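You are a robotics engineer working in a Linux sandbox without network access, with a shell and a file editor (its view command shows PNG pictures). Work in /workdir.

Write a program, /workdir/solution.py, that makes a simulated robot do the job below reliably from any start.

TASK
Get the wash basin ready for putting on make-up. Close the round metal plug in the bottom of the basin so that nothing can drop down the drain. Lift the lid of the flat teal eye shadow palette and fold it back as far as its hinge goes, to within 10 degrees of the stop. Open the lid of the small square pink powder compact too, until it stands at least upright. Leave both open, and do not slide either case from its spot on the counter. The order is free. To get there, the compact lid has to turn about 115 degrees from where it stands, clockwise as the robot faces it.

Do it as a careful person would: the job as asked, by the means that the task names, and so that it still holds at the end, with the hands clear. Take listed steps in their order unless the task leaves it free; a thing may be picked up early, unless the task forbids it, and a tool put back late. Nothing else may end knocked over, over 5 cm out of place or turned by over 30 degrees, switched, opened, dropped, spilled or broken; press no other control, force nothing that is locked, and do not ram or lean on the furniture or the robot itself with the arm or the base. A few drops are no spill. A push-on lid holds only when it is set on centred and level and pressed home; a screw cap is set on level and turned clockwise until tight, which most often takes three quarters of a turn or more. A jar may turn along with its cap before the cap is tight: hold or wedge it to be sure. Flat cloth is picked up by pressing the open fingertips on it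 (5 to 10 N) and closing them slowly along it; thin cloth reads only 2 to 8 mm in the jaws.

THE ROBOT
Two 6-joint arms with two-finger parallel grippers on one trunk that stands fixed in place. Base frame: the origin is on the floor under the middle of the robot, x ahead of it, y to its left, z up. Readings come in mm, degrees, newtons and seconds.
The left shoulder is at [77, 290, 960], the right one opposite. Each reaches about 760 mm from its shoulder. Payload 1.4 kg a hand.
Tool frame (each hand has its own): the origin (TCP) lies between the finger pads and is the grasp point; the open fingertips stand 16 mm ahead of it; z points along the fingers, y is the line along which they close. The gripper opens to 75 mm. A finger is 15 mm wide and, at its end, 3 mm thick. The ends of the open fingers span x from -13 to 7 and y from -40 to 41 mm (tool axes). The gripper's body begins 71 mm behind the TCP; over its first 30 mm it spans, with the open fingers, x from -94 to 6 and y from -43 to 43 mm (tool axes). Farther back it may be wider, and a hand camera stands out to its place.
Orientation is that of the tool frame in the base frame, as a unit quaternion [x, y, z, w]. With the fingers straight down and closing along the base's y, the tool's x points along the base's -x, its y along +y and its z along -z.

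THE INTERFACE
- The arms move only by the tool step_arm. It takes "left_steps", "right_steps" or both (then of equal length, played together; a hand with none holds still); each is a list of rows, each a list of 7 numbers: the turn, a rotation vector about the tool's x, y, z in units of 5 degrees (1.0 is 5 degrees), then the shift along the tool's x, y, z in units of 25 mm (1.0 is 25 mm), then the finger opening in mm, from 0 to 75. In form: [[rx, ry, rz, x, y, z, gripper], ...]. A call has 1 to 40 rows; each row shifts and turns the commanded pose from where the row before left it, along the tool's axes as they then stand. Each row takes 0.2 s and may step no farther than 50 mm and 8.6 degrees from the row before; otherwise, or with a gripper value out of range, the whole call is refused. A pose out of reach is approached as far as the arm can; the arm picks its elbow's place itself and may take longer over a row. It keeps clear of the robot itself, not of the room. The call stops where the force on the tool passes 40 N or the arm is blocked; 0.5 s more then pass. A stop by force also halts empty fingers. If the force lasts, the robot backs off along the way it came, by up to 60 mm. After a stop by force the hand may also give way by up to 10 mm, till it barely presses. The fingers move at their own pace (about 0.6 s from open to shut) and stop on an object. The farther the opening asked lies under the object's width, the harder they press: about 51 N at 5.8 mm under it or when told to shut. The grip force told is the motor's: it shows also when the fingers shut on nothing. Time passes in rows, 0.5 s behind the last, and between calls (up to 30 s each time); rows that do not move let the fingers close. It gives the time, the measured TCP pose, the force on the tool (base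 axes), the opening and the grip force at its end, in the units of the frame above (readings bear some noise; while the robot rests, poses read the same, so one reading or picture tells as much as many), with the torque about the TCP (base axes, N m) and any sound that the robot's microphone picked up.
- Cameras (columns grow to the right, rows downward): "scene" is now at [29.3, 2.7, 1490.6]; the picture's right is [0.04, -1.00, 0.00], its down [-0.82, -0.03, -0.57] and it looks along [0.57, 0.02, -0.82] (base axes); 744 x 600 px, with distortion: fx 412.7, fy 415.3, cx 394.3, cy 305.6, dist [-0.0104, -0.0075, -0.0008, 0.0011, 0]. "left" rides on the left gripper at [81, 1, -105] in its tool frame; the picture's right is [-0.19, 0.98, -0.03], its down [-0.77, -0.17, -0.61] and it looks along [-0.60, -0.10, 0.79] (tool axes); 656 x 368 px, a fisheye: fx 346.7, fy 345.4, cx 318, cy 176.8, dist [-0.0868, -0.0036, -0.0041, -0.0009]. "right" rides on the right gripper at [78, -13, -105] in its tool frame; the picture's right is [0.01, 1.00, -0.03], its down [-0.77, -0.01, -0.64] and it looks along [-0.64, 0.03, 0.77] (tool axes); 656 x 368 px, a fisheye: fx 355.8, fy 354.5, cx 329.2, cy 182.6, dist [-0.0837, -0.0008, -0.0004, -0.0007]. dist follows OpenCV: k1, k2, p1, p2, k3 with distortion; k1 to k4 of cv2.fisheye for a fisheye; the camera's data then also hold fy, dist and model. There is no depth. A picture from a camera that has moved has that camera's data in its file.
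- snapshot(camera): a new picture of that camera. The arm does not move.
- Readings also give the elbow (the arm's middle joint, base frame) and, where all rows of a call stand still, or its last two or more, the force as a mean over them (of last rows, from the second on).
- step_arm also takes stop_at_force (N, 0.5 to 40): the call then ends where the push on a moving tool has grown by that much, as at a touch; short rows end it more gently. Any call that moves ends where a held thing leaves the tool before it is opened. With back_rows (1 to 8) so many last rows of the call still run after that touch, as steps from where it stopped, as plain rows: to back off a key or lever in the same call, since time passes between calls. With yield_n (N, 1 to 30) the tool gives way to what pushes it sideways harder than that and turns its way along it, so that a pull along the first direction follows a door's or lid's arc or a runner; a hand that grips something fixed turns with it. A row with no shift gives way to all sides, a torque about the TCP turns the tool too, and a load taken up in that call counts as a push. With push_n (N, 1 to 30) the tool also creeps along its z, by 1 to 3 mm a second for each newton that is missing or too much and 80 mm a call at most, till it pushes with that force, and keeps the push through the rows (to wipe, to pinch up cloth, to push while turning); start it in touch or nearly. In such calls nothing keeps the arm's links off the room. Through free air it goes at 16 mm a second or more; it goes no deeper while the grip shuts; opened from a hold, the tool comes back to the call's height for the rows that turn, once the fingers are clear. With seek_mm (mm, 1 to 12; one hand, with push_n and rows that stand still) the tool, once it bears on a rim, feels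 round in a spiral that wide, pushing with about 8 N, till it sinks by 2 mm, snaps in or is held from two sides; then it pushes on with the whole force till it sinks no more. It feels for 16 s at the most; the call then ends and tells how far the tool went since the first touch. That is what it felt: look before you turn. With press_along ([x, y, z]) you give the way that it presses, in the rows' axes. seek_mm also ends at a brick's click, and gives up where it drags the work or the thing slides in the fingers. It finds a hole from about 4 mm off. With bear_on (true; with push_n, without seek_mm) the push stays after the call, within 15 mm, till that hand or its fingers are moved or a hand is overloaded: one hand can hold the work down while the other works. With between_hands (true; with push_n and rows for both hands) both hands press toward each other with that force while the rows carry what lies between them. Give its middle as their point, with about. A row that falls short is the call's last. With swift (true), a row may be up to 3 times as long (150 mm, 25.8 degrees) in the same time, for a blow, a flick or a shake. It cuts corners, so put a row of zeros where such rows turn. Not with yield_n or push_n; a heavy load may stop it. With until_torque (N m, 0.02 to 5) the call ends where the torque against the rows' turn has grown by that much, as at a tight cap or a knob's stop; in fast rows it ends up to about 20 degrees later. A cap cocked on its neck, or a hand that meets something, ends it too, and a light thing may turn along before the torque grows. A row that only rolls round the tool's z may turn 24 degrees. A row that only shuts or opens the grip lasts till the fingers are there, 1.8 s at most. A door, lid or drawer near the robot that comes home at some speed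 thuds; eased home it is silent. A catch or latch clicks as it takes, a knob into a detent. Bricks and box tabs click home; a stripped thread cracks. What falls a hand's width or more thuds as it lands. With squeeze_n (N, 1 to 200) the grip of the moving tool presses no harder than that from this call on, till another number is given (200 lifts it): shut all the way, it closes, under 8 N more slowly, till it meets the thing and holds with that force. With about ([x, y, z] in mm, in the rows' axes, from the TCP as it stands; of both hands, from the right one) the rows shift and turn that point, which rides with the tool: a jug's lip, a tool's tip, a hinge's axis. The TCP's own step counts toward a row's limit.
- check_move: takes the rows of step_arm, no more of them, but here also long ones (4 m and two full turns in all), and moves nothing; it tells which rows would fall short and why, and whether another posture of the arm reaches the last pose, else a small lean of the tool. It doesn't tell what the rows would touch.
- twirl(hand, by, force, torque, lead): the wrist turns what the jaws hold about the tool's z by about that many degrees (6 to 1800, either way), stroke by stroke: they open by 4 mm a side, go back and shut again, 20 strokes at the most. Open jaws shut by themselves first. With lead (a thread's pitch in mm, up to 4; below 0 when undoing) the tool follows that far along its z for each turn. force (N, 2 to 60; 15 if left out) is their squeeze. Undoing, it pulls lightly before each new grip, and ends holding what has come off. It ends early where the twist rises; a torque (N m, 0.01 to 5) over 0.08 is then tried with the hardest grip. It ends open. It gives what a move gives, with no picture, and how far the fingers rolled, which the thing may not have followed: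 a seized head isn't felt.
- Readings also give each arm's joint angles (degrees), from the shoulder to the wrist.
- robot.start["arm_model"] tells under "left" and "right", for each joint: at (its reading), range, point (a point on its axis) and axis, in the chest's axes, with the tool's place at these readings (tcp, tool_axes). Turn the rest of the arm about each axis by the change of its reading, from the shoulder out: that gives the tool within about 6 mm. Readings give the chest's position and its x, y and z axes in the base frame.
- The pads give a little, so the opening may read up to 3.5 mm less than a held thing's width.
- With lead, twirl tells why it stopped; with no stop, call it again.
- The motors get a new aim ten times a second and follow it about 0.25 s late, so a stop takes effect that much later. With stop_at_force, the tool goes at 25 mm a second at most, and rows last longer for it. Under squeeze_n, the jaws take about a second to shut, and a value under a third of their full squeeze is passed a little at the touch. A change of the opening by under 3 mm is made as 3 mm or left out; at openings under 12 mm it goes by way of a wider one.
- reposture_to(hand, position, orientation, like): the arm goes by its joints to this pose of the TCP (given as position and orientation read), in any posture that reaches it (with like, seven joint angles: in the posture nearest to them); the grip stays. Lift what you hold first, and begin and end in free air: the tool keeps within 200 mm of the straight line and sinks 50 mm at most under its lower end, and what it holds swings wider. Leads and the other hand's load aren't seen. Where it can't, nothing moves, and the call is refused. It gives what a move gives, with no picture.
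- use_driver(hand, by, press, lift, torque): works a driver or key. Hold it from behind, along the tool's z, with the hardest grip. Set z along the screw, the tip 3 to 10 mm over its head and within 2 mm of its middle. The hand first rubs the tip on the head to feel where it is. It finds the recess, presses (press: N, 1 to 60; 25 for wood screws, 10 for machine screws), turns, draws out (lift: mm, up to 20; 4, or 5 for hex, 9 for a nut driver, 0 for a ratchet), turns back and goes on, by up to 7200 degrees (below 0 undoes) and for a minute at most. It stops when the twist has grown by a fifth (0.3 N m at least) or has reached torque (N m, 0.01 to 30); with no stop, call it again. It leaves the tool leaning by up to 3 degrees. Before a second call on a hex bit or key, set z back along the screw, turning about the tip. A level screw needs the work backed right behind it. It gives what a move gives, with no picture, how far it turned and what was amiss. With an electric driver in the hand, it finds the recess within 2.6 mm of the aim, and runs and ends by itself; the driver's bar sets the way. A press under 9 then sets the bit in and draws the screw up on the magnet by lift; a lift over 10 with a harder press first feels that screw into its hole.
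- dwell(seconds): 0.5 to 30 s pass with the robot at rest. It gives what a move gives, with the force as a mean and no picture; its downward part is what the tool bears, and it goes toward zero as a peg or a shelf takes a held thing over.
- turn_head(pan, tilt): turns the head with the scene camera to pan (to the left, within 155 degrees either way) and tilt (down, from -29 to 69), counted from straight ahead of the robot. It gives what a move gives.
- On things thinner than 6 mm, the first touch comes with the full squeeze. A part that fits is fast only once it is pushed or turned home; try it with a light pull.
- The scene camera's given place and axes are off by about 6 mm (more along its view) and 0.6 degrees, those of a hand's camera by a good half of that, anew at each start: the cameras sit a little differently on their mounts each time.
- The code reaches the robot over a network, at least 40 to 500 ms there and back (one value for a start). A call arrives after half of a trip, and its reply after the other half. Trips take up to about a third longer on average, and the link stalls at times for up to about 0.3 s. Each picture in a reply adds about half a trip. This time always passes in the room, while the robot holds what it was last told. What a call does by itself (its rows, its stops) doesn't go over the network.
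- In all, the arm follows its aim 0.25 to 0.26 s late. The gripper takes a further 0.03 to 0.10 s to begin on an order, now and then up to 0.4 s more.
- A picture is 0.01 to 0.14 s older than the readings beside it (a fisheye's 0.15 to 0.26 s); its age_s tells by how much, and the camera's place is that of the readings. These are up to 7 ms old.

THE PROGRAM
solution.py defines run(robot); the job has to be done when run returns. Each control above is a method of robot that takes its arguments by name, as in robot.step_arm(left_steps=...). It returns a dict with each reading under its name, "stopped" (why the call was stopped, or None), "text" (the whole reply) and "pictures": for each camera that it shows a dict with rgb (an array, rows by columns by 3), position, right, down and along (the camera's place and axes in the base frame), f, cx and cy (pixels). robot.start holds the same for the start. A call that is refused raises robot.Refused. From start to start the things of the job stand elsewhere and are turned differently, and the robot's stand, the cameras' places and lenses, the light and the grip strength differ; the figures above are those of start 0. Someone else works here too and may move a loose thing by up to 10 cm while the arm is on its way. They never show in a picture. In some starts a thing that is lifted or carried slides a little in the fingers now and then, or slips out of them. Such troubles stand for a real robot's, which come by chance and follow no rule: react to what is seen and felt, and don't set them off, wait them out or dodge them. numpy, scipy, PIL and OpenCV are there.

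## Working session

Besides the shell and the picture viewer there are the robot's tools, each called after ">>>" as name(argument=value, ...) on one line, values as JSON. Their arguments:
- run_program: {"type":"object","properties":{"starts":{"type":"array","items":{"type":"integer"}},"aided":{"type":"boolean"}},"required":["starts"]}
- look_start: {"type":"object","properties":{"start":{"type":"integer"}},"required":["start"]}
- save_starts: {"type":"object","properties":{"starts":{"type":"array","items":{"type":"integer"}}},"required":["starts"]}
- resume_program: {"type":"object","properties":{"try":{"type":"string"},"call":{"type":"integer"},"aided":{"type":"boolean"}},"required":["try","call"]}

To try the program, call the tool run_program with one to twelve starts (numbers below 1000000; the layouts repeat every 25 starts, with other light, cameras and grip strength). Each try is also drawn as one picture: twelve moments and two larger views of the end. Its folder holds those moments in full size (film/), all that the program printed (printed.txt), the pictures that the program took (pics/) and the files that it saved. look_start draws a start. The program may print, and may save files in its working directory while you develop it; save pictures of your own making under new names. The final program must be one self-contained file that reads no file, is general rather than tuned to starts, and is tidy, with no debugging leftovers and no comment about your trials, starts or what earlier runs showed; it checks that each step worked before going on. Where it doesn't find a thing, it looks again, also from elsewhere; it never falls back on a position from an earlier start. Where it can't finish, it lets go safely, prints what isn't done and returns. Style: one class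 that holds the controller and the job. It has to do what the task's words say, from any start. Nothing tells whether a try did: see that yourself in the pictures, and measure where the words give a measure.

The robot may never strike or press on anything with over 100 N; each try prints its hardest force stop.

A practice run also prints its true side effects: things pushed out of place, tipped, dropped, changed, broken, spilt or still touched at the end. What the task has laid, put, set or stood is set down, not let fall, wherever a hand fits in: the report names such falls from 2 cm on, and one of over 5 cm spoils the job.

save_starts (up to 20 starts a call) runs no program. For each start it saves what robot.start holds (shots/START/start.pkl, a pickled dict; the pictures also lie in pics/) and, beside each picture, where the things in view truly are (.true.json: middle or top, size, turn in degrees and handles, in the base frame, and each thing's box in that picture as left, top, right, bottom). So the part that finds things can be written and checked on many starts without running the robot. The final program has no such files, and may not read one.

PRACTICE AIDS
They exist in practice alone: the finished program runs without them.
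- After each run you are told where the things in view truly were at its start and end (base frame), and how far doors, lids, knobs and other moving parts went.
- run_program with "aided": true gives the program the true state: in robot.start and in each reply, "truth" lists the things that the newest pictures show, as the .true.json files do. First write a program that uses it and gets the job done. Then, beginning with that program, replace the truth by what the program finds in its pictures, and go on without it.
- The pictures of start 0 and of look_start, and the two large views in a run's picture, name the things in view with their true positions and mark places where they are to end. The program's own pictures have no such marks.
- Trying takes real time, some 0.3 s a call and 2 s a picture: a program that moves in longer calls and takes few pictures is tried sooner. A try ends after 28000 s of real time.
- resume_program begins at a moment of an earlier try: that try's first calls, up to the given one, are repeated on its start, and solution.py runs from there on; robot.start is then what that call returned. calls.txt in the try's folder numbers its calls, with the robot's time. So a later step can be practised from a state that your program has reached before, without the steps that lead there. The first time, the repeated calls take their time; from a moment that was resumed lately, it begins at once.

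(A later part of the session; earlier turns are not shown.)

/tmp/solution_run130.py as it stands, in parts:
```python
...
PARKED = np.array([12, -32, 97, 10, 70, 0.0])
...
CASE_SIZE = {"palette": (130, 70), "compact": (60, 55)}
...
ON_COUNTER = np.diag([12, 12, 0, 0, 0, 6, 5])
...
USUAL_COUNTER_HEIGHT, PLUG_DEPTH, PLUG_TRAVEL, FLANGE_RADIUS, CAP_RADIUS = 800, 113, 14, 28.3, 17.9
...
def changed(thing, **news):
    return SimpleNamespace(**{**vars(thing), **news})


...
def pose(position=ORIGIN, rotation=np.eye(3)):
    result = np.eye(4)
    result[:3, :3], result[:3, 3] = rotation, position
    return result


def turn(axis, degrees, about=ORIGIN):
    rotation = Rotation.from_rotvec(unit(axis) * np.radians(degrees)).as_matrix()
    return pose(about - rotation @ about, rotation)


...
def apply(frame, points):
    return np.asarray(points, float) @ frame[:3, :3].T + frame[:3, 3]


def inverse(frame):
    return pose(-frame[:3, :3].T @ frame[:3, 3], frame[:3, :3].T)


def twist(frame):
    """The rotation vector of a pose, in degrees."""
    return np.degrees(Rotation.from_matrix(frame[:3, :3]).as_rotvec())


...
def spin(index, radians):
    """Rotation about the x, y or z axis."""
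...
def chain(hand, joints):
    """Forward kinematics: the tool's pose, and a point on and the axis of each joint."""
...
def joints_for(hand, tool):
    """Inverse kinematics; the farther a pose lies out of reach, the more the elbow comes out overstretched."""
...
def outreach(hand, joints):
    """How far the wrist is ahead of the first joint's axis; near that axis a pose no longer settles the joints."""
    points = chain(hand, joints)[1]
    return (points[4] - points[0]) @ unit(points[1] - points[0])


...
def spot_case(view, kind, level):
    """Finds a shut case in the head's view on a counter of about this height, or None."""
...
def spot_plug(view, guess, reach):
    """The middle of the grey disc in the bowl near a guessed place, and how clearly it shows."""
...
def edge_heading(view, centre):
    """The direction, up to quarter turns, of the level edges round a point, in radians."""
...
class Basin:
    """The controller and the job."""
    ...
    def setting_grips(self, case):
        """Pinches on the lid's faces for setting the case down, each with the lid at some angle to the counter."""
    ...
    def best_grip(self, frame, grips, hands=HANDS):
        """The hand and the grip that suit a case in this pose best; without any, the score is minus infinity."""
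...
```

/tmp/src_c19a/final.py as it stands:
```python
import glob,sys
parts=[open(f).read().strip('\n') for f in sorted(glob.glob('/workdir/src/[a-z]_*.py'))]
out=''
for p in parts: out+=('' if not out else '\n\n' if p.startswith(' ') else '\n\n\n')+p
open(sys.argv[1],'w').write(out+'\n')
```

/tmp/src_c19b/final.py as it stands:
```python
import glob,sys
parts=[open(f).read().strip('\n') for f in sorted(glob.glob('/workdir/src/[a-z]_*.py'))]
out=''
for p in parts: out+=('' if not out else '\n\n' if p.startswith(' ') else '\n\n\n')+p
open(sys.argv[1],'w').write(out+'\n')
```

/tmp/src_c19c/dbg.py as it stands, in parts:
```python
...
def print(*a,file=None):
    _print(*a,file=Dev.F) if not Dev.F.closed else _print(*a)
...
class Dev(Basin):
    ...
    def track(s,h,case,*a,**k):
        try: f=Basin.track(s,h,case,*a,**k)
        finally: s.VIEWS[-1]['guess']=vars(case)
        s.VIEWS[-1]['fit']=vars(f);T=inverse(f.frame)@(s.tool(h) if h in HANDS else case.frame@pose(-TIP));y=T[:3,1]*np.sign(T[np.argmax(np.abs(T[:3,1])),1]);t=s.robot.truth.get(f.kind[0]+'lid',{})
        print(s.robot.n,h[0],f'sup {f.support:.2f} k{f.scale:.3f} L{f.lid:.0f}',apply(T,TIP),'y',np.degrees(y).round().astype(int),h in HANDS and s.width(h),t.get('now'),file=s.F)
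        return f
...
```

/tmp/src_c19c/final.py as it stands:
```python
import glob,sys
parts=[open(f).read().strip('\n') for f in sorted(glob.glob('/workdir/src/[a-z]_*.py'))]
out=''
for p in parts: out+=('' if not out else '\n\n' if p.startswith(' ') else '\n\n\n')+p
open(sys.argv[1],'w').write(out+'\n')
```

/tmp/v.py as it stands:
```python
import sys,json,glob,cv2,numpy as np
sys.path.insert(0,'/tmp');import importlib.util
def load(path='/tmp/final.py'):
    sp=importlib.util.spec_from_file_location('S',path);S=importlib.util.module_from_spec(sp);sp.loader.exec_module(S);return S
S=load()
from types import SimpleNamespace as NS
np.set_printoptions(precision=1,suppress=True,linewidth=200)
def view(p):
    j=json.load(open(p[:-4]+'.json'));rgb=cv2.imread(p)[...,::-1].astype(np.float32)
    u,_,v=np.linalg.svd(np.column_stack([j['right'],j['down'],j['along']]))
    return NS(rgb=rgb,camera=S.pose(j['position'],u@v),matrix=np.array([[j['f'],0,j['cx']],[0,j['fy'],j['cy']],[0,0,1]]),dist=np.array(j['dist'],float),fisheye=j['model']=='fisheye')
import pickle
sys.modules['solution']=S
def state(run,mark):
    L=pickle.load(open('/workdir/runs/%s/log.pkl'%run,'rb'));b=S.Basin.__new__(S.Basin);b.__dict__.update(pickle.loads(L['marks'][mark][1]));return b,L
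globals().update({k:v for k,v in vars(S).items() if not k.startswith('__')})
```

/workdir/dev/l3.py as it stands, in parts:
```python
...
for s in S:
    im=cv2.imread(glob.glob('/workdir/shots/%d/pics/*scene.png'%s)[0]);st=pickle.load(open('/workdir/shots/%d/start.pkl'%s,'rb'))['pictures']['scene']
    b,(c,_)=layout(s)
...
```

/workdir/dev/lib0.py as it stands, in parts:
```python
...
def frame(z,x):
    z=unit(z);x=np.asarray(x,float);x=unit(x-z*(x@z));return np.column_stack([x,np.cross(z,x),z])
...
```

```bash
cd /workdir && python src/final.py /tmp/final.py; python dev/ps.py 131_start371 3 363 370 382 386 392 395 398 402 404 411; cat dev/ps.py | head -30; cat dev/j8.py; cat dev/j17.py; wc -l src/dbg.py
```

```text
import sys,glob,os,cv2,numpy as np
d=glob.glob('/workdir/runs/'+sys.argv[1])[0];cols=int(sys.argv[2]);ims=[]
P={int(os.path.basename(p).split('_')[0]):p for p in glob.glob(d+'/pics/*.png')}
ns=[]
for a in sys.argv[3:]:
    if '-' in a: lo,hi=map(int,a.split('-'));ns+=[n for n in sorted(P) if lo<=n<=hi]
    else: ns.append(int(a))
w=1600//cols;h=w*368//656
for n in ns:
    im=cv2.resize(cv2.imread(P[n]),(w,h),interpolation=cv2.INTER_AREA);cv2.putText(im,os.path.basename(P[n])[:-4],(3,14),0,.5,(0,0,255),1);ims.append(im)
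while len(ims)%cols: ims.append(ims[0]*0)
cv2.imwrite('/workdir/dev/t.png',np.vstack([np.hstack(ims[i:i+cols]) for i in range(0,len(ims),cols)]))
def job(b):
    b.survey()
    b.attempt("palette", b.open_case, "palette")
class Enough(BaseException): pass
_follow=Dev.follow
def follow(s,*a,**k):
    if s.robot.n>750: raise Enough()
    return _follow(s,*a,**k)
Dev.follow=follow
_posture=Dev.posture
def posture(s,h,target,*a):
    try: return _posture(s,h,target,*a)
    except RuntimeError:
        print('NOREACH',h,apply(target,TIP),target[:3,2]*100,joints_for(h,target),[f.name for f in traceback.extract_stack()[-4:-1]]);raise
Dev.posture=posture
def job(b):
    try: b.work()
    except Enough: pass
_bend=Dev.bend_elbow
def bend(s,h):
    q,p=s.joints(h),s.tool(h)[:3,3];_bend(s,h);print('BEND',h,q,p,'->',s.joints(h),s.tool(h)[:3,3],'lag',s.lag(h))
Dev.bend_elbow=bend
_lift=Dev.lift
def lift(s,h,*a):
    q,T=s.joints(h),s.tool(h);_lift(s,h,*a);print('LIFT',h,q,'->',s.joints(h),(s.tool(h)-T)[:3,3],twist(inverse(T)@s.tool(h)))
Dev.lift=lift
_fp=fit_plug
def fit_plug(*a):
    f=_fp(*a);print('plug',a[1],f.centre,round(f.scale,2),round(f.clearness,2));Dev.VIEWS[-1]['plug']=a[1];return f
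_job=job
def job(b):
    x=b.robot.truth['basin stopper']['centre'][0]
    if x>685: b.survey();b.attempt('plug',b.close_plug)
    elif abs(x-613)<2: b.survey();b.attempt('palette',b.open_case,'palette')
    else: b.survey();b.attempt('plug',b.close_plug);b.attempt('compact',b.open_case,'compact')
100 src/dbg.py
```

View /workdir/dev/t.png

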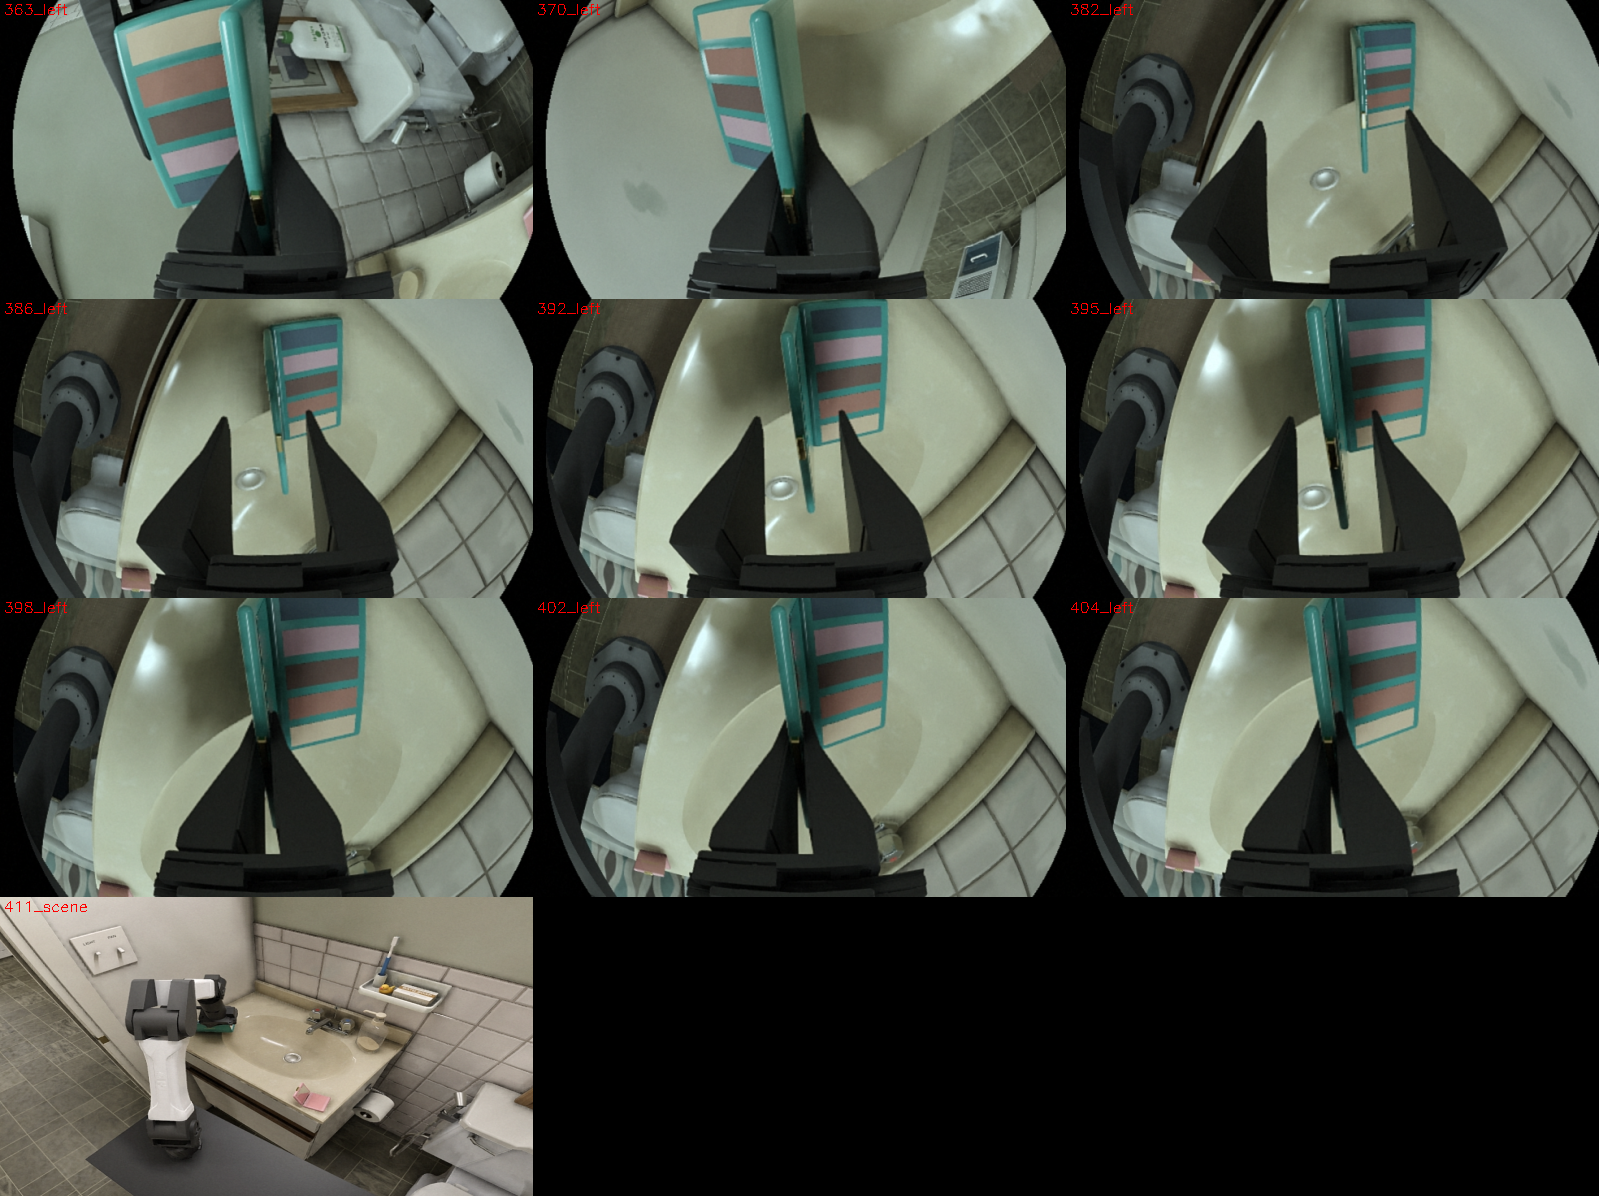

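```bash
cd /workdir && cat > /tmp/a.py <<'E'
exec(open('/tmp/v.py').read())
d='/workdir/runs/131_start371/pics/'
sc=sorted(glob.glob(d+'*scene.png'));print([p[-13:-10] for p in sc])
v=view([p for p in sc if int(p[-13:-10])<300][-1]);c=spot_case(v,'palette',800);print(c.frame[:3,3],twist(c.frame),c.scale)
if c.frame[:3,1]@[np.cos(np.radians(32)),np.sin(np.radians(32)),0]<0: c.frame=c.frame@turn(Z,180)
b=Basin.__new__(Basin)
for n,lid in ((376,113),(380,113),(411,106),(415,106),(419,106),(422,106)):
    b.look=lambda name:view(d+'%d_scene.png'%n)
    f=b.track('scene',changed(c,lid=lid),ON_COUNTER,least=0,any_lid=n not in(376,411))
    e=inverse(f.frame)@c.frame
    print(n,f.lid,f.support,e[:3,3],twist(e))
E
python /tmp/a.py; cat src/dbg.py
```

```text
['000', '017', '018', '044', '047', '053', '175', '184', '187', '191', '376', '380', '411', '415', '419', '422']
[476.3 601.3 800. ] [  0.    0.  122.4] 0.9851053196263084
376 117.0 0.18518518518518517 [  4.2 -14.    0. ] [ 0.   0.  -2.2]
380 102.97347061953661 0.620253164556962 [-0.2 17.6  0. ] [ 0.   0.  -0.6]
411 115.6986565514792 0.14285714285714285 [-0.9 -0.1  0. ] [0.  0.  0.1]
415 104.94606991552357 0.625 [-0.7  1.1  0. ] [ 0.   0.  -0.2]
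419 104.84315910116112 0.625 [-0.7  1.1  0. ] [ 0.   0.  -0.3]
422 104.97675956942611 0.625 [-0.7  1.2  0. ] [ 0.   0.  -0.1]

import pickle,time,traceback
np.set_printoptions(precision=1,suppress=True,linewidth=200)
_print=print
def print(*a,file=None):
    _print(*a,file=Dev.F) if not Dev.F.closed else _print(*a)
class Spy:
    def __init__(s,r): s.r=r;s.start=r.start;s.Refused=r.Refused;s.n=0;s.truth={};s.first={};s.note(r.start)
    def note(s,res):
        for t in res.get('truth',[]) or []:
            n=t['name']
            if n=='compact lid': n='plid' if np.linalg.norm(np.subtract(t['handles'][0],t['pivot']))>65 else 'clid'
            s.truth[n]=dict(t,n=s.n);s.first.setdefault(n,t)
    def __getattr__(s,k):
        def f(**a):
            res=getattr(s.r,k)(**a);s.n+=1;s.note(res)
            for l in res['text'].split('\n'):
                if k!='snapshot' and l.strip() and not l.startswith(('left_','right_','time_s','chest','head','stops so')) and 'allow a turn' not in l: print(s.n,'TEXT',l[:150])
            return res
        return f
class Dev(Basin):
    F=open('track.txt','w');LOG=[];VIEWS=[];MARKS={}
    def follow(s,paths,**k):
        r=Basin.follow(s,paths,**k)
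        for h in paths: s.LOG.append(dict(n=s.robot.n,t=s.state['time_s'],h=h,aim=s.aim[h],tool=s.tool(h),q=s.joints(h),lag=s.lag(h),g=s.width(h),stop=r))
        return r
    def look(s,name):
        v=Basin.look(s,name)
        s.VIEWS.append(dict(v.__dict__,name=name,rgb=v.rgb.astype(np.uint8),n=s.robot.n,truth=dict(s.robot.truth),tools={h:s.tool(h) for h in HANDS},widths={h:s.width(h) for h in HANDS}))
        return v
    def track(s,h,case,*a,**k):
        try: f=Basin.track(s,h,case,*a,**k)
        finally: s.VIEWS[-1]['guess']=vars(case)
        s.VIEWS[-1]['fit']=vars(f);T=inverse(f.frame)@(s.tool(h) if h in HANDS else case.frame@pose(-TIP));y=T[:3,1]*np.sign(T[np.argmax(np.abs(T[:3,1])),1]);t=s.robot.truth.get(f.kind[0]+'lid',{})
        print(s.robot.n,h[0],f'sup {f.support:.2f} k{f.scale:.3f} L{f.lid:.0f}',apply(T,TIP),'y',np.degrees(y).round().astype(int),h in HANDS and s.width(h),t.get('now'),file=s.F)
        return f
    def take(s,case,grip,*a,**k):
        T=getattr(grip,'frame',np.eye(4));print('TAKE',case.kind,getattr(grip,'hand',0),apply(T,TIP),T[:3,2]*100,'score',np.round(grip.score))
        return Basin.take(s,case,grip,*a,**k)
    def set_down(s,h,home,stance):
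        s.mark('down%d'%s.robot.n,args=(h,home,stance));k=s.held[h].kind
        Basin.set_down(s,h,home,stance);print('DOWN',k,round(stance))
    def where(s,k):
        t=s.robot.truth.get(k[0]+'lid');t0=s.robot.first.get(k[0]+'lid')
        if not t: return ''
        c=[np.add(x['pivot'],np.cross(Z,x['axis'])*CASE_SIZE[k][1]/2) for x in (t0,t)]
        return 'true %.0f off %s yaw %.0f'%(t['now'],(c[1]-c[0]).round(),np.degrees(np.arctan2(np.cross(t0['axis'],t['axis'])[2],np.dot(t0['axis'],t['axis']))))
    def from_above(s,case):
        f=Basin.from_above(s,case);e=inverse(case.frame)@f.frame
        print('SEEN',f.kind,'lid %.0f'%f.lid,(f.frame-case.frame)[:2,3].round(),twist(e)[2].round(),s.where(f.kind));return f
    def misplacement(s,held,stance):
        r=Basin.misplacement(s,held,stance);h=s.homes[held.kind];o=s.off_wall(h);v=s.VIEWS[-1];e=inverse(v['guess']['frame'])@v['fit']['frame']
        print('CHECK',held.kind,'sup %.2f'%v['fit']['support'],(v['fit']['frame']-v['guess']['frame']+o.frame-h.frame)[:2,3].round(),twist(e)[2].round(),'fix' if np.linalg.norm(r)>=8 else '',s.where(held.kind),s.robot.n-s.robot.truth[held.kind[0]+'lid']['n']);return r
    def turning_plan(s,case,spot,deg,ease):
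        h=s.homes.get(case.kind,case).frame;r=Basin.turning_plan(s,case,spot,deg,ease)
        print('AT',(case.frame-h)[:2,3].round(),twist(inverse(h)@case.frame)[2].round(),s.where(case.kind))
        if r[1]: f=case.frame@r[1].motion;print('  PLAN',deg,'cost %.0f'%r[0],r[1].point[:2].round(),'to',(f-h)[:2,3].round(),twist(inverse(h)@f)[2].round())
        return r
    def approach(s,case,grip,*a):
        if hasattr(grip,'stroke'): print('  WAY',apply(grip.frame,TIP),grip.frame[:3,2]*100,grip.stroke,'score %.0f'%grip.score)
        return Basin.approach(s,case,grip,*a)
    def fold_back(s,case):
        s.mark('spread%d'%s.robot.n,args=(case,));print('SPREAD');Basin.fold_back(s,case)
    def open_in_hands(s,setting):
        s.mark('up%d'%s.robot.n,args=(setting,));print('SETTING',setting.place,setting.lid,round(setting.score));return Basin.open_in_hands(s,setting)
    def survey(s):
        Basin.survey(s)
        if 'tip-out tray' in s.robot.truth: e=inverse(s.true_room())@s.room;print('ROOM',e[:3,3],twist(e)[2].round(1))
        s.mark('plug')
    def press_down(s,h,target,force):
        q=joints_for(h,target);Basin.press_down(s,h,target,force);P=apply(target,TIP)
        print('PRESS',h,force,'aim',P,'z',target[:3,2]*100,'slack %.0f gap %.0f'%(s.slack(q),s.clearance(h,q,P+PLUG_DEPTH*Z-s.room[:3,3])),'got',apply(s.LOG[-2]['tool'],TIP)-P)
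    def open_case(s,kind):
        s.mark(kind);return Basin.open_case(s,kind)
    def mark(s,tag,**extra):
        print('MARK',tag,s.robot.n,s.state['time_s'])
        s.MARKS[tag]=(s.state['time_s'],pickle.dumps(dict({k:v for k,v in s.__dict__.items() if k not in('robot','state','seen')},**extra)))
    def true_room(s):
        T=s.robot.truth;o=np.array(T['basin stopper']['centre'],float);v=np.array(T['tip-out tray']['axis'],float);v=unit(v*np.sign(v[1]))
        return pose(o+97*Z,np.column_stack([np.cross(v,Z),v,Z]))
    def tell(s,*names):
        print('     true',*[' '.join(f'{k} {t[k]}' for k in('centre','now','yaw','tilt') if k in t)+' |' for t in(s.robot.truth.get(n,{}) for n in names)])
def run(robot):
    b=Dev(Spy(robot))
    if 'RESUME' in globals(): b.__dict__.update(pickle.loads(RESUME))
    try: job(b)
    except Exception: print(''.join(l for l in traceback.format_exc().splitlines(True)[-9:] if '^^' not in l))
    pickle.dump(dict(log=b.LOG,marks=b.MARKS),open('log.pkl','wb'));pickle.dump(b.VIEWS,open('views.pkl','wb'));b.F.close();print(' '*3000)
_drop=cap_drop
def cap_drop(*a):
    r=_drop(*a);print('DROP',r);return r
def _pinch(s,grip,width,out=0):
    r=Basin.pinch(s,grip,width,out)
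    if out or abs(r-width)>1.2: print('PINCH',grip.hand[0],grip.part,'exp %.1f got %.1f out %.1f'%(width,r,out))
    return r
def _free(s,h,out):
    print('FREE',h,out,'%.1f'%deepest_finger(s.held[h]));Basin.free_lid(s,h,out);print(' now %.1f'%deepest_finger(s.held[h]))
def _sight(s,h,r,c):
    o=Basin.sight_plug(s,h,r,c);print('SIGHT',h,o,o-c,r[:,2]*100,'slack %.0f'%s.slack(joints_for(h,pose(o,r)@pose(-TIP))));return o
Dev.pinch=_pinch;Dev.free_lid=_free;Dev.sight_plug=_sight
```

```bash
cd /workdir && ls runs/131_start379/pics | grep png | tr '\n' ' '; echo; ls runs/131_start369/pics | grep png | tr '\n' ' '; echo;  ls runs/131_start378/pics | grep png | tr '\n' ' '
```

```text
000_left.png 000_right.png 000_scene.png 002_left.png 003_right.png 005_left.png 007_right.png 009_left.png 010_right.png 012_left.png 013_right.png 016_left.png 017_right.png 018_scene.png 019_scene.png 024_left.png 026_left.png 044_scene.png 047_scene.png 050_right.png 053_scene.png 056_left.png 058_left.png 060_left.png 064_left.png 068_left.png 071_left.png 076_left.png 079_left.png 081_right.png 085_right.png 088_right.png 093_right.png 095_right.png 099_right.png 102_right.png 106_right.png 108_left.png 112_left.png 115_left.png 119_left.png 121_left.png 124_left.png 129_right.png 133_right.png 135_left.png 139_left.png 141_left.png 143_left.png 145_left.png 149_left.png 156_right.png 159_right.png 162_left.png 164_left.png 166_left.png 168_left.png 173_left.png 175_left.png 178_left.png 185_left.png 189_scene.png 193_scene.png 196_scene.png 198_left.png 200_scene.png 203_left.png 205_left.png 208_left.png 210_left.png 223_scene.png 225_left.png 228_left.png 230_left.png 232_left.png 234_left.png 238_left.png 242_left.png 246_left.png 249_left.png 253_left.png 256_left.png 259_left.png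 263_left.png 266_left.png 268_right.png 272_right.png 274_right.png 278_right.png 283_right.png 287_right.png 291_right.png 295_right.png 299_right.png 303_right.png 307_right.png 309_right.png 313_right.png 315_right.png 318_right.png 322_right.png 327_right.png 334_right.png 336_left.png 340_right.png 344_right.png 348_left.png 350_right.png 353_right.png 355_left.png 357_right.png 361_right.png 363_left.png 366_left.png 368_left.png 370_left.png 372_left.png 376_left.png 379_left.png 383_left.png 389_left.png 395_scene.png 399_scene.png 
000_left.png 000_right.png 000_scene.png 002_left.png 003_right.png 005_left.png 007_right.png 009_left.png 010_right.png 012_left.png 014_right.png 016_left.png 017_right.png 018_scene.png 019_scene.png 024_left.png 026_left.png 044_scene.png 047_scene.png 050_right.png 053_right.png 056_scene.png 058_left.png 062_left.png 065_left.png 070_left.png 072_left.png 076_left.png 081_left.png 084_left.png 086_right.png 090_right.png 093_right.png 096_right.png 098_right.png 101_right.png 105_right.png 109_right.png 111_left.png 115_left.png 117_left.png 122_left.png 126_left.png 130_left.png 137_right.png 140_right.png 143_left.png 146_left.png 148_left.png 150_left.png 153_left.png 157_left.png 160_left.png 164_left.png 171_left.png 177_scene.png 181_scene.png 184_scene.png 186_left.png 188_scene.png 190_left.png 192_left.png 194_left.png 197_left.png 201_left.png 203_left.png 205_left.png 207_left.png 211_left.png 215_left.png 218_left.png 220_right.png 222_right.png 224_right.png 228_right.png 230_right.png 234_right.png 236_right.png 238_right.png 240_right.png 243_right.png 246_right.png 250_right.png 252_left.png 255_left.png 258_left.png 260_left.png 264_left.png 268_left.png 272_left.png 275_left.png 278_left.png 282_right.png 286_right.png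 288_left.png 291_left.png 293_left.png 295_left.png 299_left.png 304_left.png 308_left.png 312_left.png 316_left.png 319_left.png 324_right.png 327_right.png 329_left.png 331_left.png 334_left.png 339_left.png 342_left.png 346_left.png 350_left.png 352_left.png 355_left.png 357_right.png 361_right.png 364_right.png 370_right.png 373_right.png 376_left.png 378_left.png 380_left.png 382_left.png 384_left.png 386_left.png 389_left.png 396_left.png 401_scene.png 406_scene.png 
000_left.png 000_right.png 000_scene.png 002_left.png 003_right.png 005_left.png 006_right.png 009_left.png 010_right.png 012_left.png 013_right.png 015_left.png 016_right.png 017_scene.png 018_scene.png 023_right.png 025_right.png 044_scene.png 047_scene.png 050_right.png 053_scene.png 055_right.png 058_right.png 060_right.png 065_right.png 068_right.png 073_right.png 077_right.png 082_right.png 085_right.png 087_left.png 090_left.png 093_left.png 095_left.png 098_left.png 101_left.png 105_left.png 109_left.png 111_right.png 115_right.png 118_right.png 122_right.png 126_right.png 129_right.png 132_right.png 139_left.png 143_left.png 145_right.png 147_right.png 149_right.png 152_right.png 156_right.png 161_right.png 164_right.png 167_right.png 175_right.png 179_scene.png 189_scene.png 192_scene.png 194_left.png 196_scene.png 199_left.png 201_left.png 203_left.png 207_left.png 210_left.png 212_left.png 225_scene.png 228_left.png 231_left.png 233_left.png 236_left.png 250_scene.png 252_left.png 254_left.png 257_left.png 261_left.png 265_left.png 280_scene.png 282_left.png 284_left.png 286_left.png 290_left.png 292_left.png 296_left.png 301_left.png 305_left.png 308_left.png 311_left.png 315_left.png 318_left.png 320_right.png 323_right.png 325_right.png 329_right.png 333_right.png 337_right.png 342_right.png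 344_right.png 347_right.png 350_right.png 353_right.png 355_left.png 357_left.png 359_left.png 363_left.png 367_left.png 371_left.png 375_left.png 379_left.png 383_left.png 386_left.png 393_right.png 396_right.png 398_left.png 400_left.png 402_left.png 404_left.png 408_left.png 413_left.png 416_left.png 419_left.png 423_left.png 427_left.png 431_left.png 434_left.png 441_left.png 455_scene.png 459_scene.png 461_left.png 464_left.png 467_left.png 471_left.png 475_left.png 479_left.png 484_left.png 495_left.png 497_scene.png 
```

```bash
cd /workdir && cat > /tmp/off.py <<'E'
exec(open('/tmp/v.py').read())
def setup(run,n):
    d='/workdir/runs/%s/pics/'%run
    v=view(d+'%03d_scene.png'%n);b=Basin.__new__(Basin)
    cs=[spot_case(v,k,800) for k in CASE_SIZE];palette,compact=(c.frame[:3,3] for c in cs)
    plug,cl=spot_plug(v,(palette+compact)/2-PLUG_DEPTH*Z,230)
    heading=edge_heading(v,plug+PLUG_DEPTH*Z);turns=[spin(2,heading+q*np.pi/2) for q in range(4)]
    b.room=pose(plug+PLUG_DEPTH*Z,max(turns,key=lambda r:r[:,1]@(palette-compact)));b.bottle_front=max(20,apply(inverse(b.room),compact)[0]+55)
    b.held={};b.chance=np.random.default_rng(0)
    return b,cs,d
E
cat > /tmp/a.py <<'E'
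exec(open('/tmp/off.py').read())
b,(c,_),d=setup('131_start371',18)
if c.frame[:3,1]@[np.cos(np.radians(32)),np.sin(np.radians(32)),0]<0: c.frame=c.frame@turn(Z,180)
G=b.setting_grips(c)
for st in (130,119,103,88):
    g=b.best_grip(c.frame,[x for x in G if x.lid==st],['left']);print(st,g.score,getattr(g,'place',0), g.score>-1e9 and joints_for('left',c.frame@g.later[-1]))
E
python /tmp/a.py; python dev/ps.py 131_start371 2 360 363 370 376 380 411; sed -n 326,340p runs/131_start371/calls.txt
```

```text
130 -3.0 (0, 0, 1) [-45.2  18.7 127.3  -5.3  81.8  80.1]
119 25.0 (0, 0, 1) [-44.   22.7 112.2  16.7  84.4  79.8]
103 -0.5 (0, -5, -1) [-28.6  34.5  83.8  49.1  95.8 -86.3]
88 -65.31190494379186 (np.float64(-52.03110587859946), -35, -1) [-25.8  62.1  40.8  83.7 124.5 -81.9]
326 516.5 s step_arm
327 522.7 s step_arm
328 527.0 s step_arm
329 527.1 s snapshot
330 530.1 s step_arm
331 531.5 s step_arm
332 532.9 s step_arm
333 535.8 s step_arm
334 537.8 s step_arm
335 537.9 s snapshot
336 539.5 s step_arm
337 541.7 s step_arm
338 547.9 s step_arm
339 547.9 s snapshot
340 554.2 s step_arm
```

View /workdir/dev/t.png

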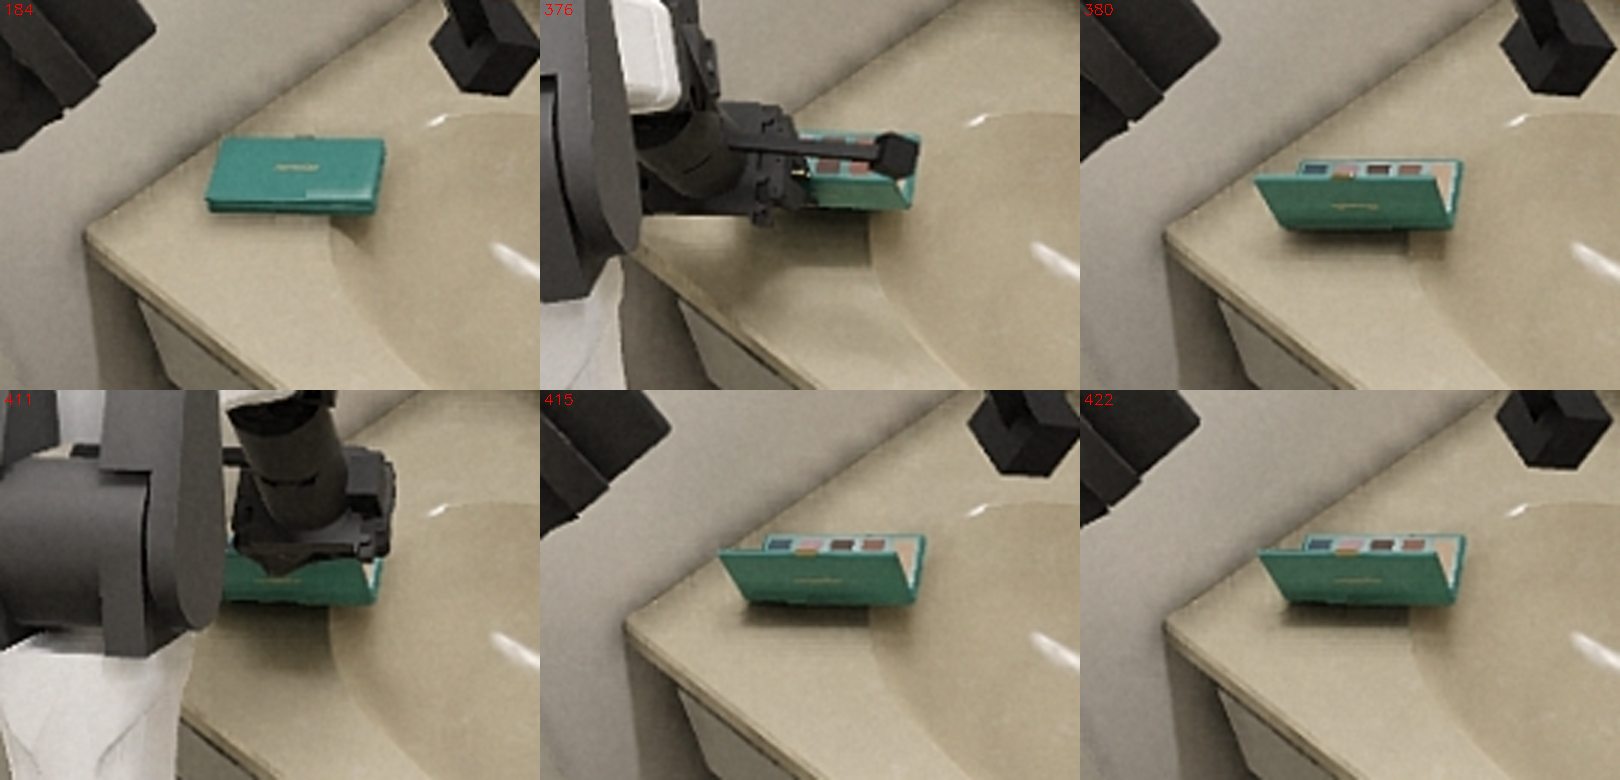

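```bash
cd /workdir; md5sum solution.py /tmp/solution_run130.py; python - <<'E'
import cv2,numpy as np
d='runs/131_start371/pics/'
ims=[]
for n in (184,376,380,411,415,422):
    im=cv2.imread(d+'%03d_scene.png'%n)[200:330,200:380];im=cv2.resize(im,None,fx=3,fy=3,interpolation=cv2.INTER_CUBIC);cv2.putText(im,str(n),(3,14),0,.5,(0,0,255),1);ims.append(im)
cv2.imwrite('dev/t.png',np.vstack([np.hstack(ims[:3]),np.hstack(ims[3:])]))
E
cat runs/131_start371/pics/370_left.json; echo; sed -n 320,340p runs/131_start371/calls.txt
```

```text
397c9152b76904940c89d00fa65258cd  solution.py
397c9152b76904940c89d00fa65258cd  /tmp/solution_run130.py
{"position": [424.4, 455.0, 1019.1], "right": [-0.799, -0.402, -0.447], "down": [-0.6011, 0.5517, 0.5782], "along": [0.0141, 0.7308, -0.6825], "f": 346.4, "cx": 343.1, "cy": 183.1, "fy": 345.1, "dist": [-0.119, 0.0008, -0.0018, -0.0012], "model": "fisheye", "age_s": 0.228}
320 503.4 s snapshot
321 507.6 s step_arm
322 508.5 s step_arm
323 508.6 s snapshot
324 513.4 s step_arm
325 514.5 s step_arm
326 516.5 s step_arm
327 522.7 s step_arm
328 527.0 s step_arm
329 527.1 s snapshot
330 530.1 s step_arm
331 531.5 s step_arm
332 532.9 s step_arm
333 535.8 s step_arm
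334 537.8 s step_arm
335 537.9 s snapshot
336 539.5 s step_arm
337 541.7 s step_arm
338 547.9 s step_arm
339 547.9 s snapshot
340 554.2 s step_arm
```

View /workdir/dev/t.png

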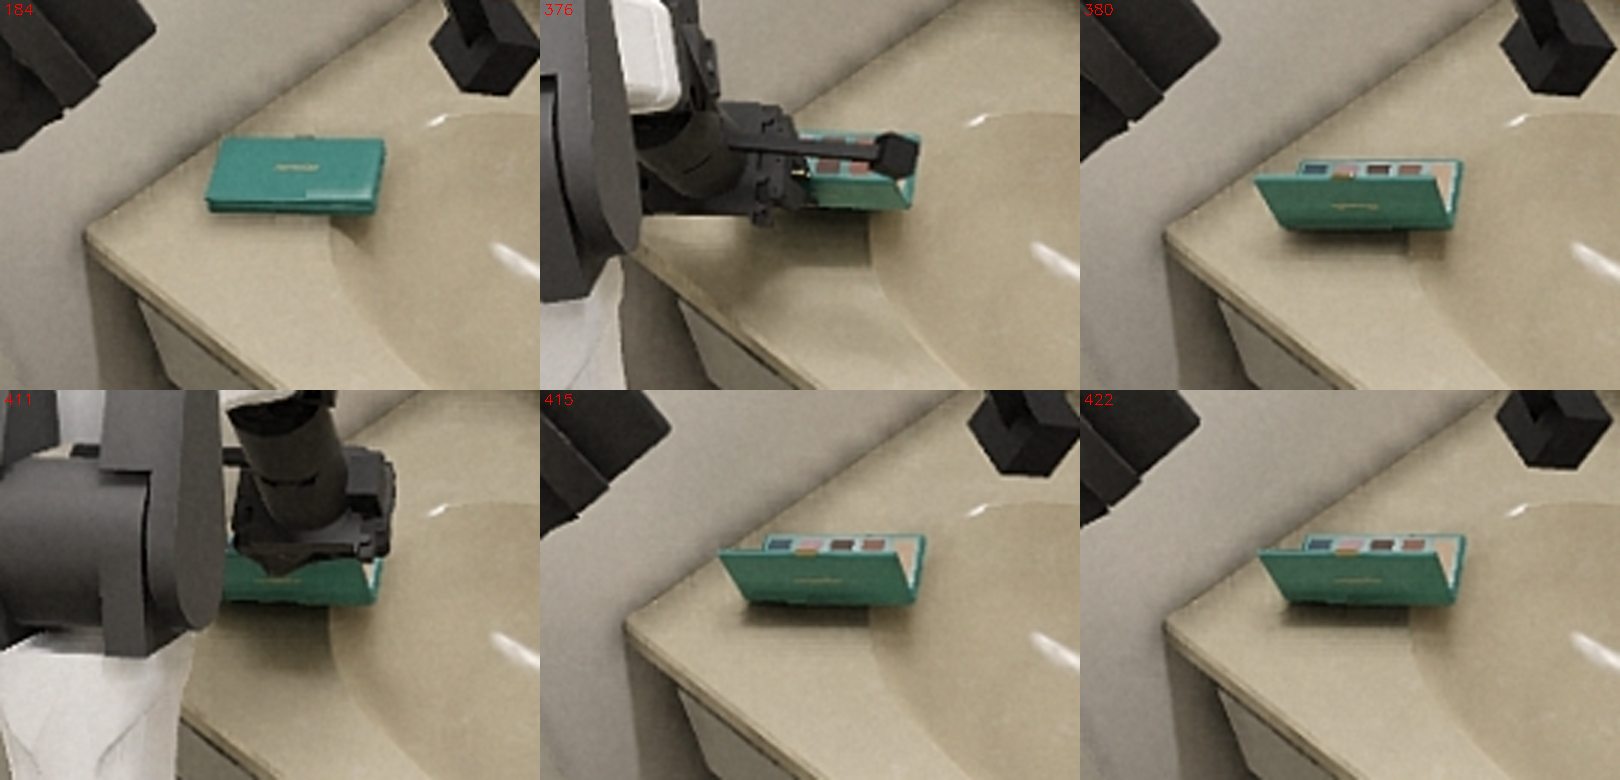

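```bash
cd /workdir && python dev/ps.py 131_start379 4 313 318 322 327 334 336 340 344 348 350 353 355 357 361 363 366; sed -n 290,325p runs/131_start379/calls.txt | tr '\n' ';'
```

```text
290 536.1 s step_arm;291 539.7 s step_arm;292 541.1 s step_arm;293 543.9 s step_arm;294 547.1 s step_arm;295 547.4 s snapshot;296 550.8 s step_arm;297 551.0 s snapshot;298 553.9 s step_arm;299 555.0 s step_arm;300 556.0 s step_arm;301 556.3 s snapshot;302 563.0 s step_arm;303 565.5 s step_arm;304 567.5 s step_arm;305 567.8 s snapshot;306 571.1 s step_arm;307 572.7 s step_arm;308 572.9 s snapshot;309 575.6 s step_arm;310 575.9 s snapshot;311 581.8 s step_arm;312 583.8 s step_arm;313 584.1 s snapshot;314 589.9 s step_arm;315 590.1 s snapshot;316 592.8 s step_arm;317 593.1 s snapshot;318 600.6 s step_arm;319 603.4 s step_arm;320 603.6 s snapshot;321 608.6 s step_arm;322 608.8 s snapshot;323 612.2 s step_arm;324 613.8 s step_arm;325 614.0 s snapshot;
```

View /workdir/dev/t.png

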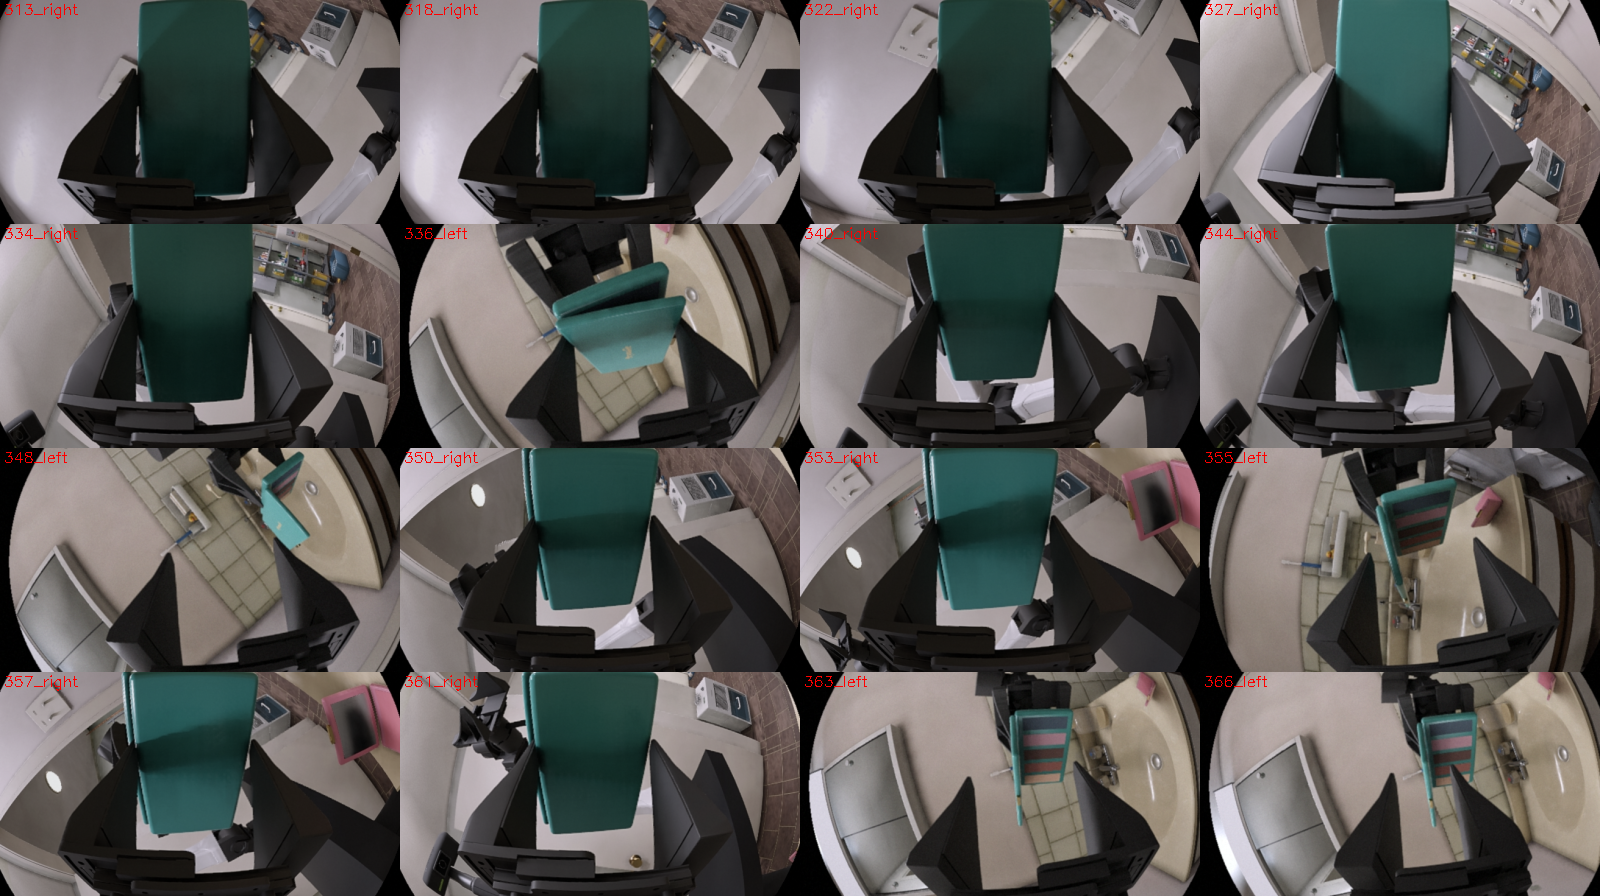

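```bash
cd /workdir && sed -n 270,312p runs/131_start379/calls.txt | tr '\n' ';'; echo; ls runs/131_start379/film; grep -c reposture runs/13[01]_start*/calls.txt | tr '\n' ' '; cat > /tmp/a.py <<'E'
exec(open('/tmp/v.py').read())
d='/workdir/runs/131_start379/pics/'
v0=view(d+'016_left.png');T0=chain('left',PARKED)[0];M={'left':inverse(T0)@v0.camera,'right':inverse(chain('right',PARKED)[0])@view(d+'017_right.png').camera}
for p in sorted(glob.glob(d+'*.png')):
    n=int(p.split('/')[-1][:3]);h=p.split('_')[-1][:-4]
    if 255<n<366 and h in M:
        T=view(p).camera@inverse(M[h]);q=joints_for(h,T);print(n,h,T[:3,3],q,'outreach %.0f'%outreach(h,q))
E
python /tmp/a.py;  python dev/ps.py 131_start379 4 263 266 268 272 278 295 307 309
```

```text
270 494.0 s snapshot;271 498.3 s step_arm;272 498.6 s snapshot;273 500.5 s step_arm;274 502.1 s step_arm;275 503.7 s step_arm;276 503.9 s snapshot;277 508.5 s step_arm;278 508.8 s snapshot;279 510.5 s step_arm;280 511.9 s step_arm;281 512.2 s snapshot;282 513.7 s step_arm;283 516.1 s step_arm;284 516.4 s snapshot;285 522.5 s step_arm;286 525.5 s step_arm;287 529.0 s step_arm;288 530.1 s step_arm;289 530.4 s snapshot;290 536.1 s step_arm;291 539.7 s step_arm;292 541.1 s step_arm;293 543.9 s step_arm;294 547.1 s step_arm;295 547.4 s snapshot;296 550.8 s step_arm;297 551.0 s snapshot;298 553.9 s step_arm;299 555.0 s step_arm;300 556.0 s step_arm;301 556.3 s snapshot;302 563.0 s step_arm;303 565.5 s step_arm;304 567.5 s step_arm;305 567.8 s snapshot;306 571.1 s step_arm;307 572.7 s step_arm;308 572.9 s snapshot;309 575.6 s step_arm;310 575.9 s snapshot;311 581.8 s step_arm;312 583.8 s step_arm;
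00_0s.png
01_33s.png
02_61s.png
03_81s.png
04_130s.png
05_189s.png
06_269s.png
07_338s.png
08_462s.png
09_541s.png
10_638s.png
11_681s.png
runs/130_start357/calls.txt:0 runs/130_start358/calls.txt:0 runs/130_start359/calls.txt:0 runs/130_start360/calls.txt:0 runs/130_start361/calls.txt:0 runs/130_start362/calls.txt:0 runs/130_start363/calls.txt:0 runs/130_start364/calls.txt:0 runs/130_start365/calls.txt:0 runs/130_start366/calls.txt:0 runs/130_start367/calls.txt:0 runs/130_start368/calls.txt:0 runs/131_start369/calls.txt:0 runs/131_start370/calls.txt:0 runs/131_start371/calls.txt:0 runs/131_start372/calls.txt:0 runs/131_start373/calls.txt:0 runs/131_start374/calls.txt:0 runs/131_start375/calls.txt:0 runs/131_start376/calls.txt:0 runs/131_start377/calls.txt:0 runs/131_start378/calls.txt:0 runs/131_start379/calls.txt:0 runs/131_start380/calls.txt:0 256 left [593.9 315.8 837.3] [ -6.2  38.3  96.7   1.2  70.3 -20.7] outreach 450
259 left [594.  315.8 837.1] [ -6.1  38.4  96.7   1.2  70.3 -20.7] outreach 450
263 left [575.  319.8 891.7] [ -6.7  30.7  94.   14.3  70.5 -20.8] outreach 439
266 left [ 419.5   93.  1114.5] [10.1  4.2 92.2 47.3 50.  87. ] outreach 334
268 right [ 435.5   -8.  1098.8] [ 33.    2.   97.6  22.3  63.  -63.1] outreach 343
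272 right [ 438.2    4.9 1084.8] [ 33.    7.4  91.4  27.9  59.9 -62.2] outreach 365
274 right [ 443.5   22.4 1075.9] [ 34.5  10.6  89.7  26.1  60.5 -60.4] outreach 380
278 right [ 446.7   33.9 1071.5] [ 35.2  12.   90.   22.8  60.3 -58.9] outreach 388
283 right [ 449.4   51.5 1072.8] [ 36.5  14.1  88.5  20.3  60.1 -57.2] outreach 399
287 right [ 443.9   53.2 1069.7] [ 37.8  14.   88.   22.3  62.5 -57.2] outreach 397
291 right [ 443.2   54.7 1063.7] [ 39.4  11.4  95.4  12.2  67.9 -50.7] outreach 389
295 right [ 443.4   59.6 1062.9] [ 39.4  11.4  97.2   8.2  67.2 -48. ] outreach 390
299 right [ 443.7   61.3 1062.4] [ 39.5  11.5  97.8   6.7  67.2 -46.7] outreach 390
303 right [ 442.7   63.5 1061.4] [ 40.   11.4  98.5   5.2  68.6 -44.4] outreach 390
307 right [ 444.2   66.3 1060.3] [ 40.1  11.5 100.    1.9  68.5 -43.2] outreach 390
309 right [ 444.5   68.3 1061.5] [ 40.1  11.5 100.5   0.4  68.2 -42.8] outreach 391
313 right [ 444.5   69.4 1061.2] [ 40.8  11.4 100.8  -0.1  70.  -42.8] outreach 390
315 right [ 444.7   70.7 1061.7] [ 40.9  11.4 101.2  -1.1  70.3 -42.6] outreach 390
318 right [ 444.8   70.9 1061.6] [ 41.   11.4 101.3  -1.3  70.3 -42.6] outreach 390
322 right [ 427.   106.3 1097.6] [ 43.7  11.4 100.1  -8.3  66.5 -40. ] outreach 394
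327 right [ 398.2  110.5 1312.9] [ 47.8  11.6  99.7 -52.3  66.7 -93.7] outreach 387
334 right [ 363.1   80.5 1153.2] [ 51.3   8.9 133.6 -75.3  74.8 -82.4] outreach 326
336 left [ 253.3  166.8 1141.9] [ -2.9 -26.1 105.9  68.6  38.9  29.2] outreach 173
340 right [ 306.5  130.2 1106.4] [ 56.8   9.1 134.2 -68.2  66.2 -68.6] outreach 328
344 right [ 328.9   68.4 1146.1] [ 50.4   0.8 140.5 -71.2  66.2 -80. ] outreach 293
348 left [ 240.3  165.5 1199.9] [ -2.1 -28.9  94.6  71.2  39.8  28.3] outreach 142
350 right [ 341.2   64.6 1015.9] [ 48.9   3.6 144.1 -53.   66.5 -73.6] outreach 292
353 right [356.7  -8.3 956.7] [ 38.   -3.4 146.5 -29.3  59.7 -74.9] outreach 267
355 left [ 318.4  124.6 1003.7] [  1.3   3.6 132.2  18.1  14.6  52.1] outreach 283
357 right [356.7  -8.1 956.7] [ 38.   -3.4 146.5 -29.3  59.7 -74.9] outreach 267
361 right [ 383.8    9.1 1139.4] [ 26.5   3.9 132.3 -66.4  25.6 -73.7] outreach 320
363 left [ 260.9  145.  1217.8] [ -3.5 -27.1 105.   50.1  21.6  48.8] outreach 185
```

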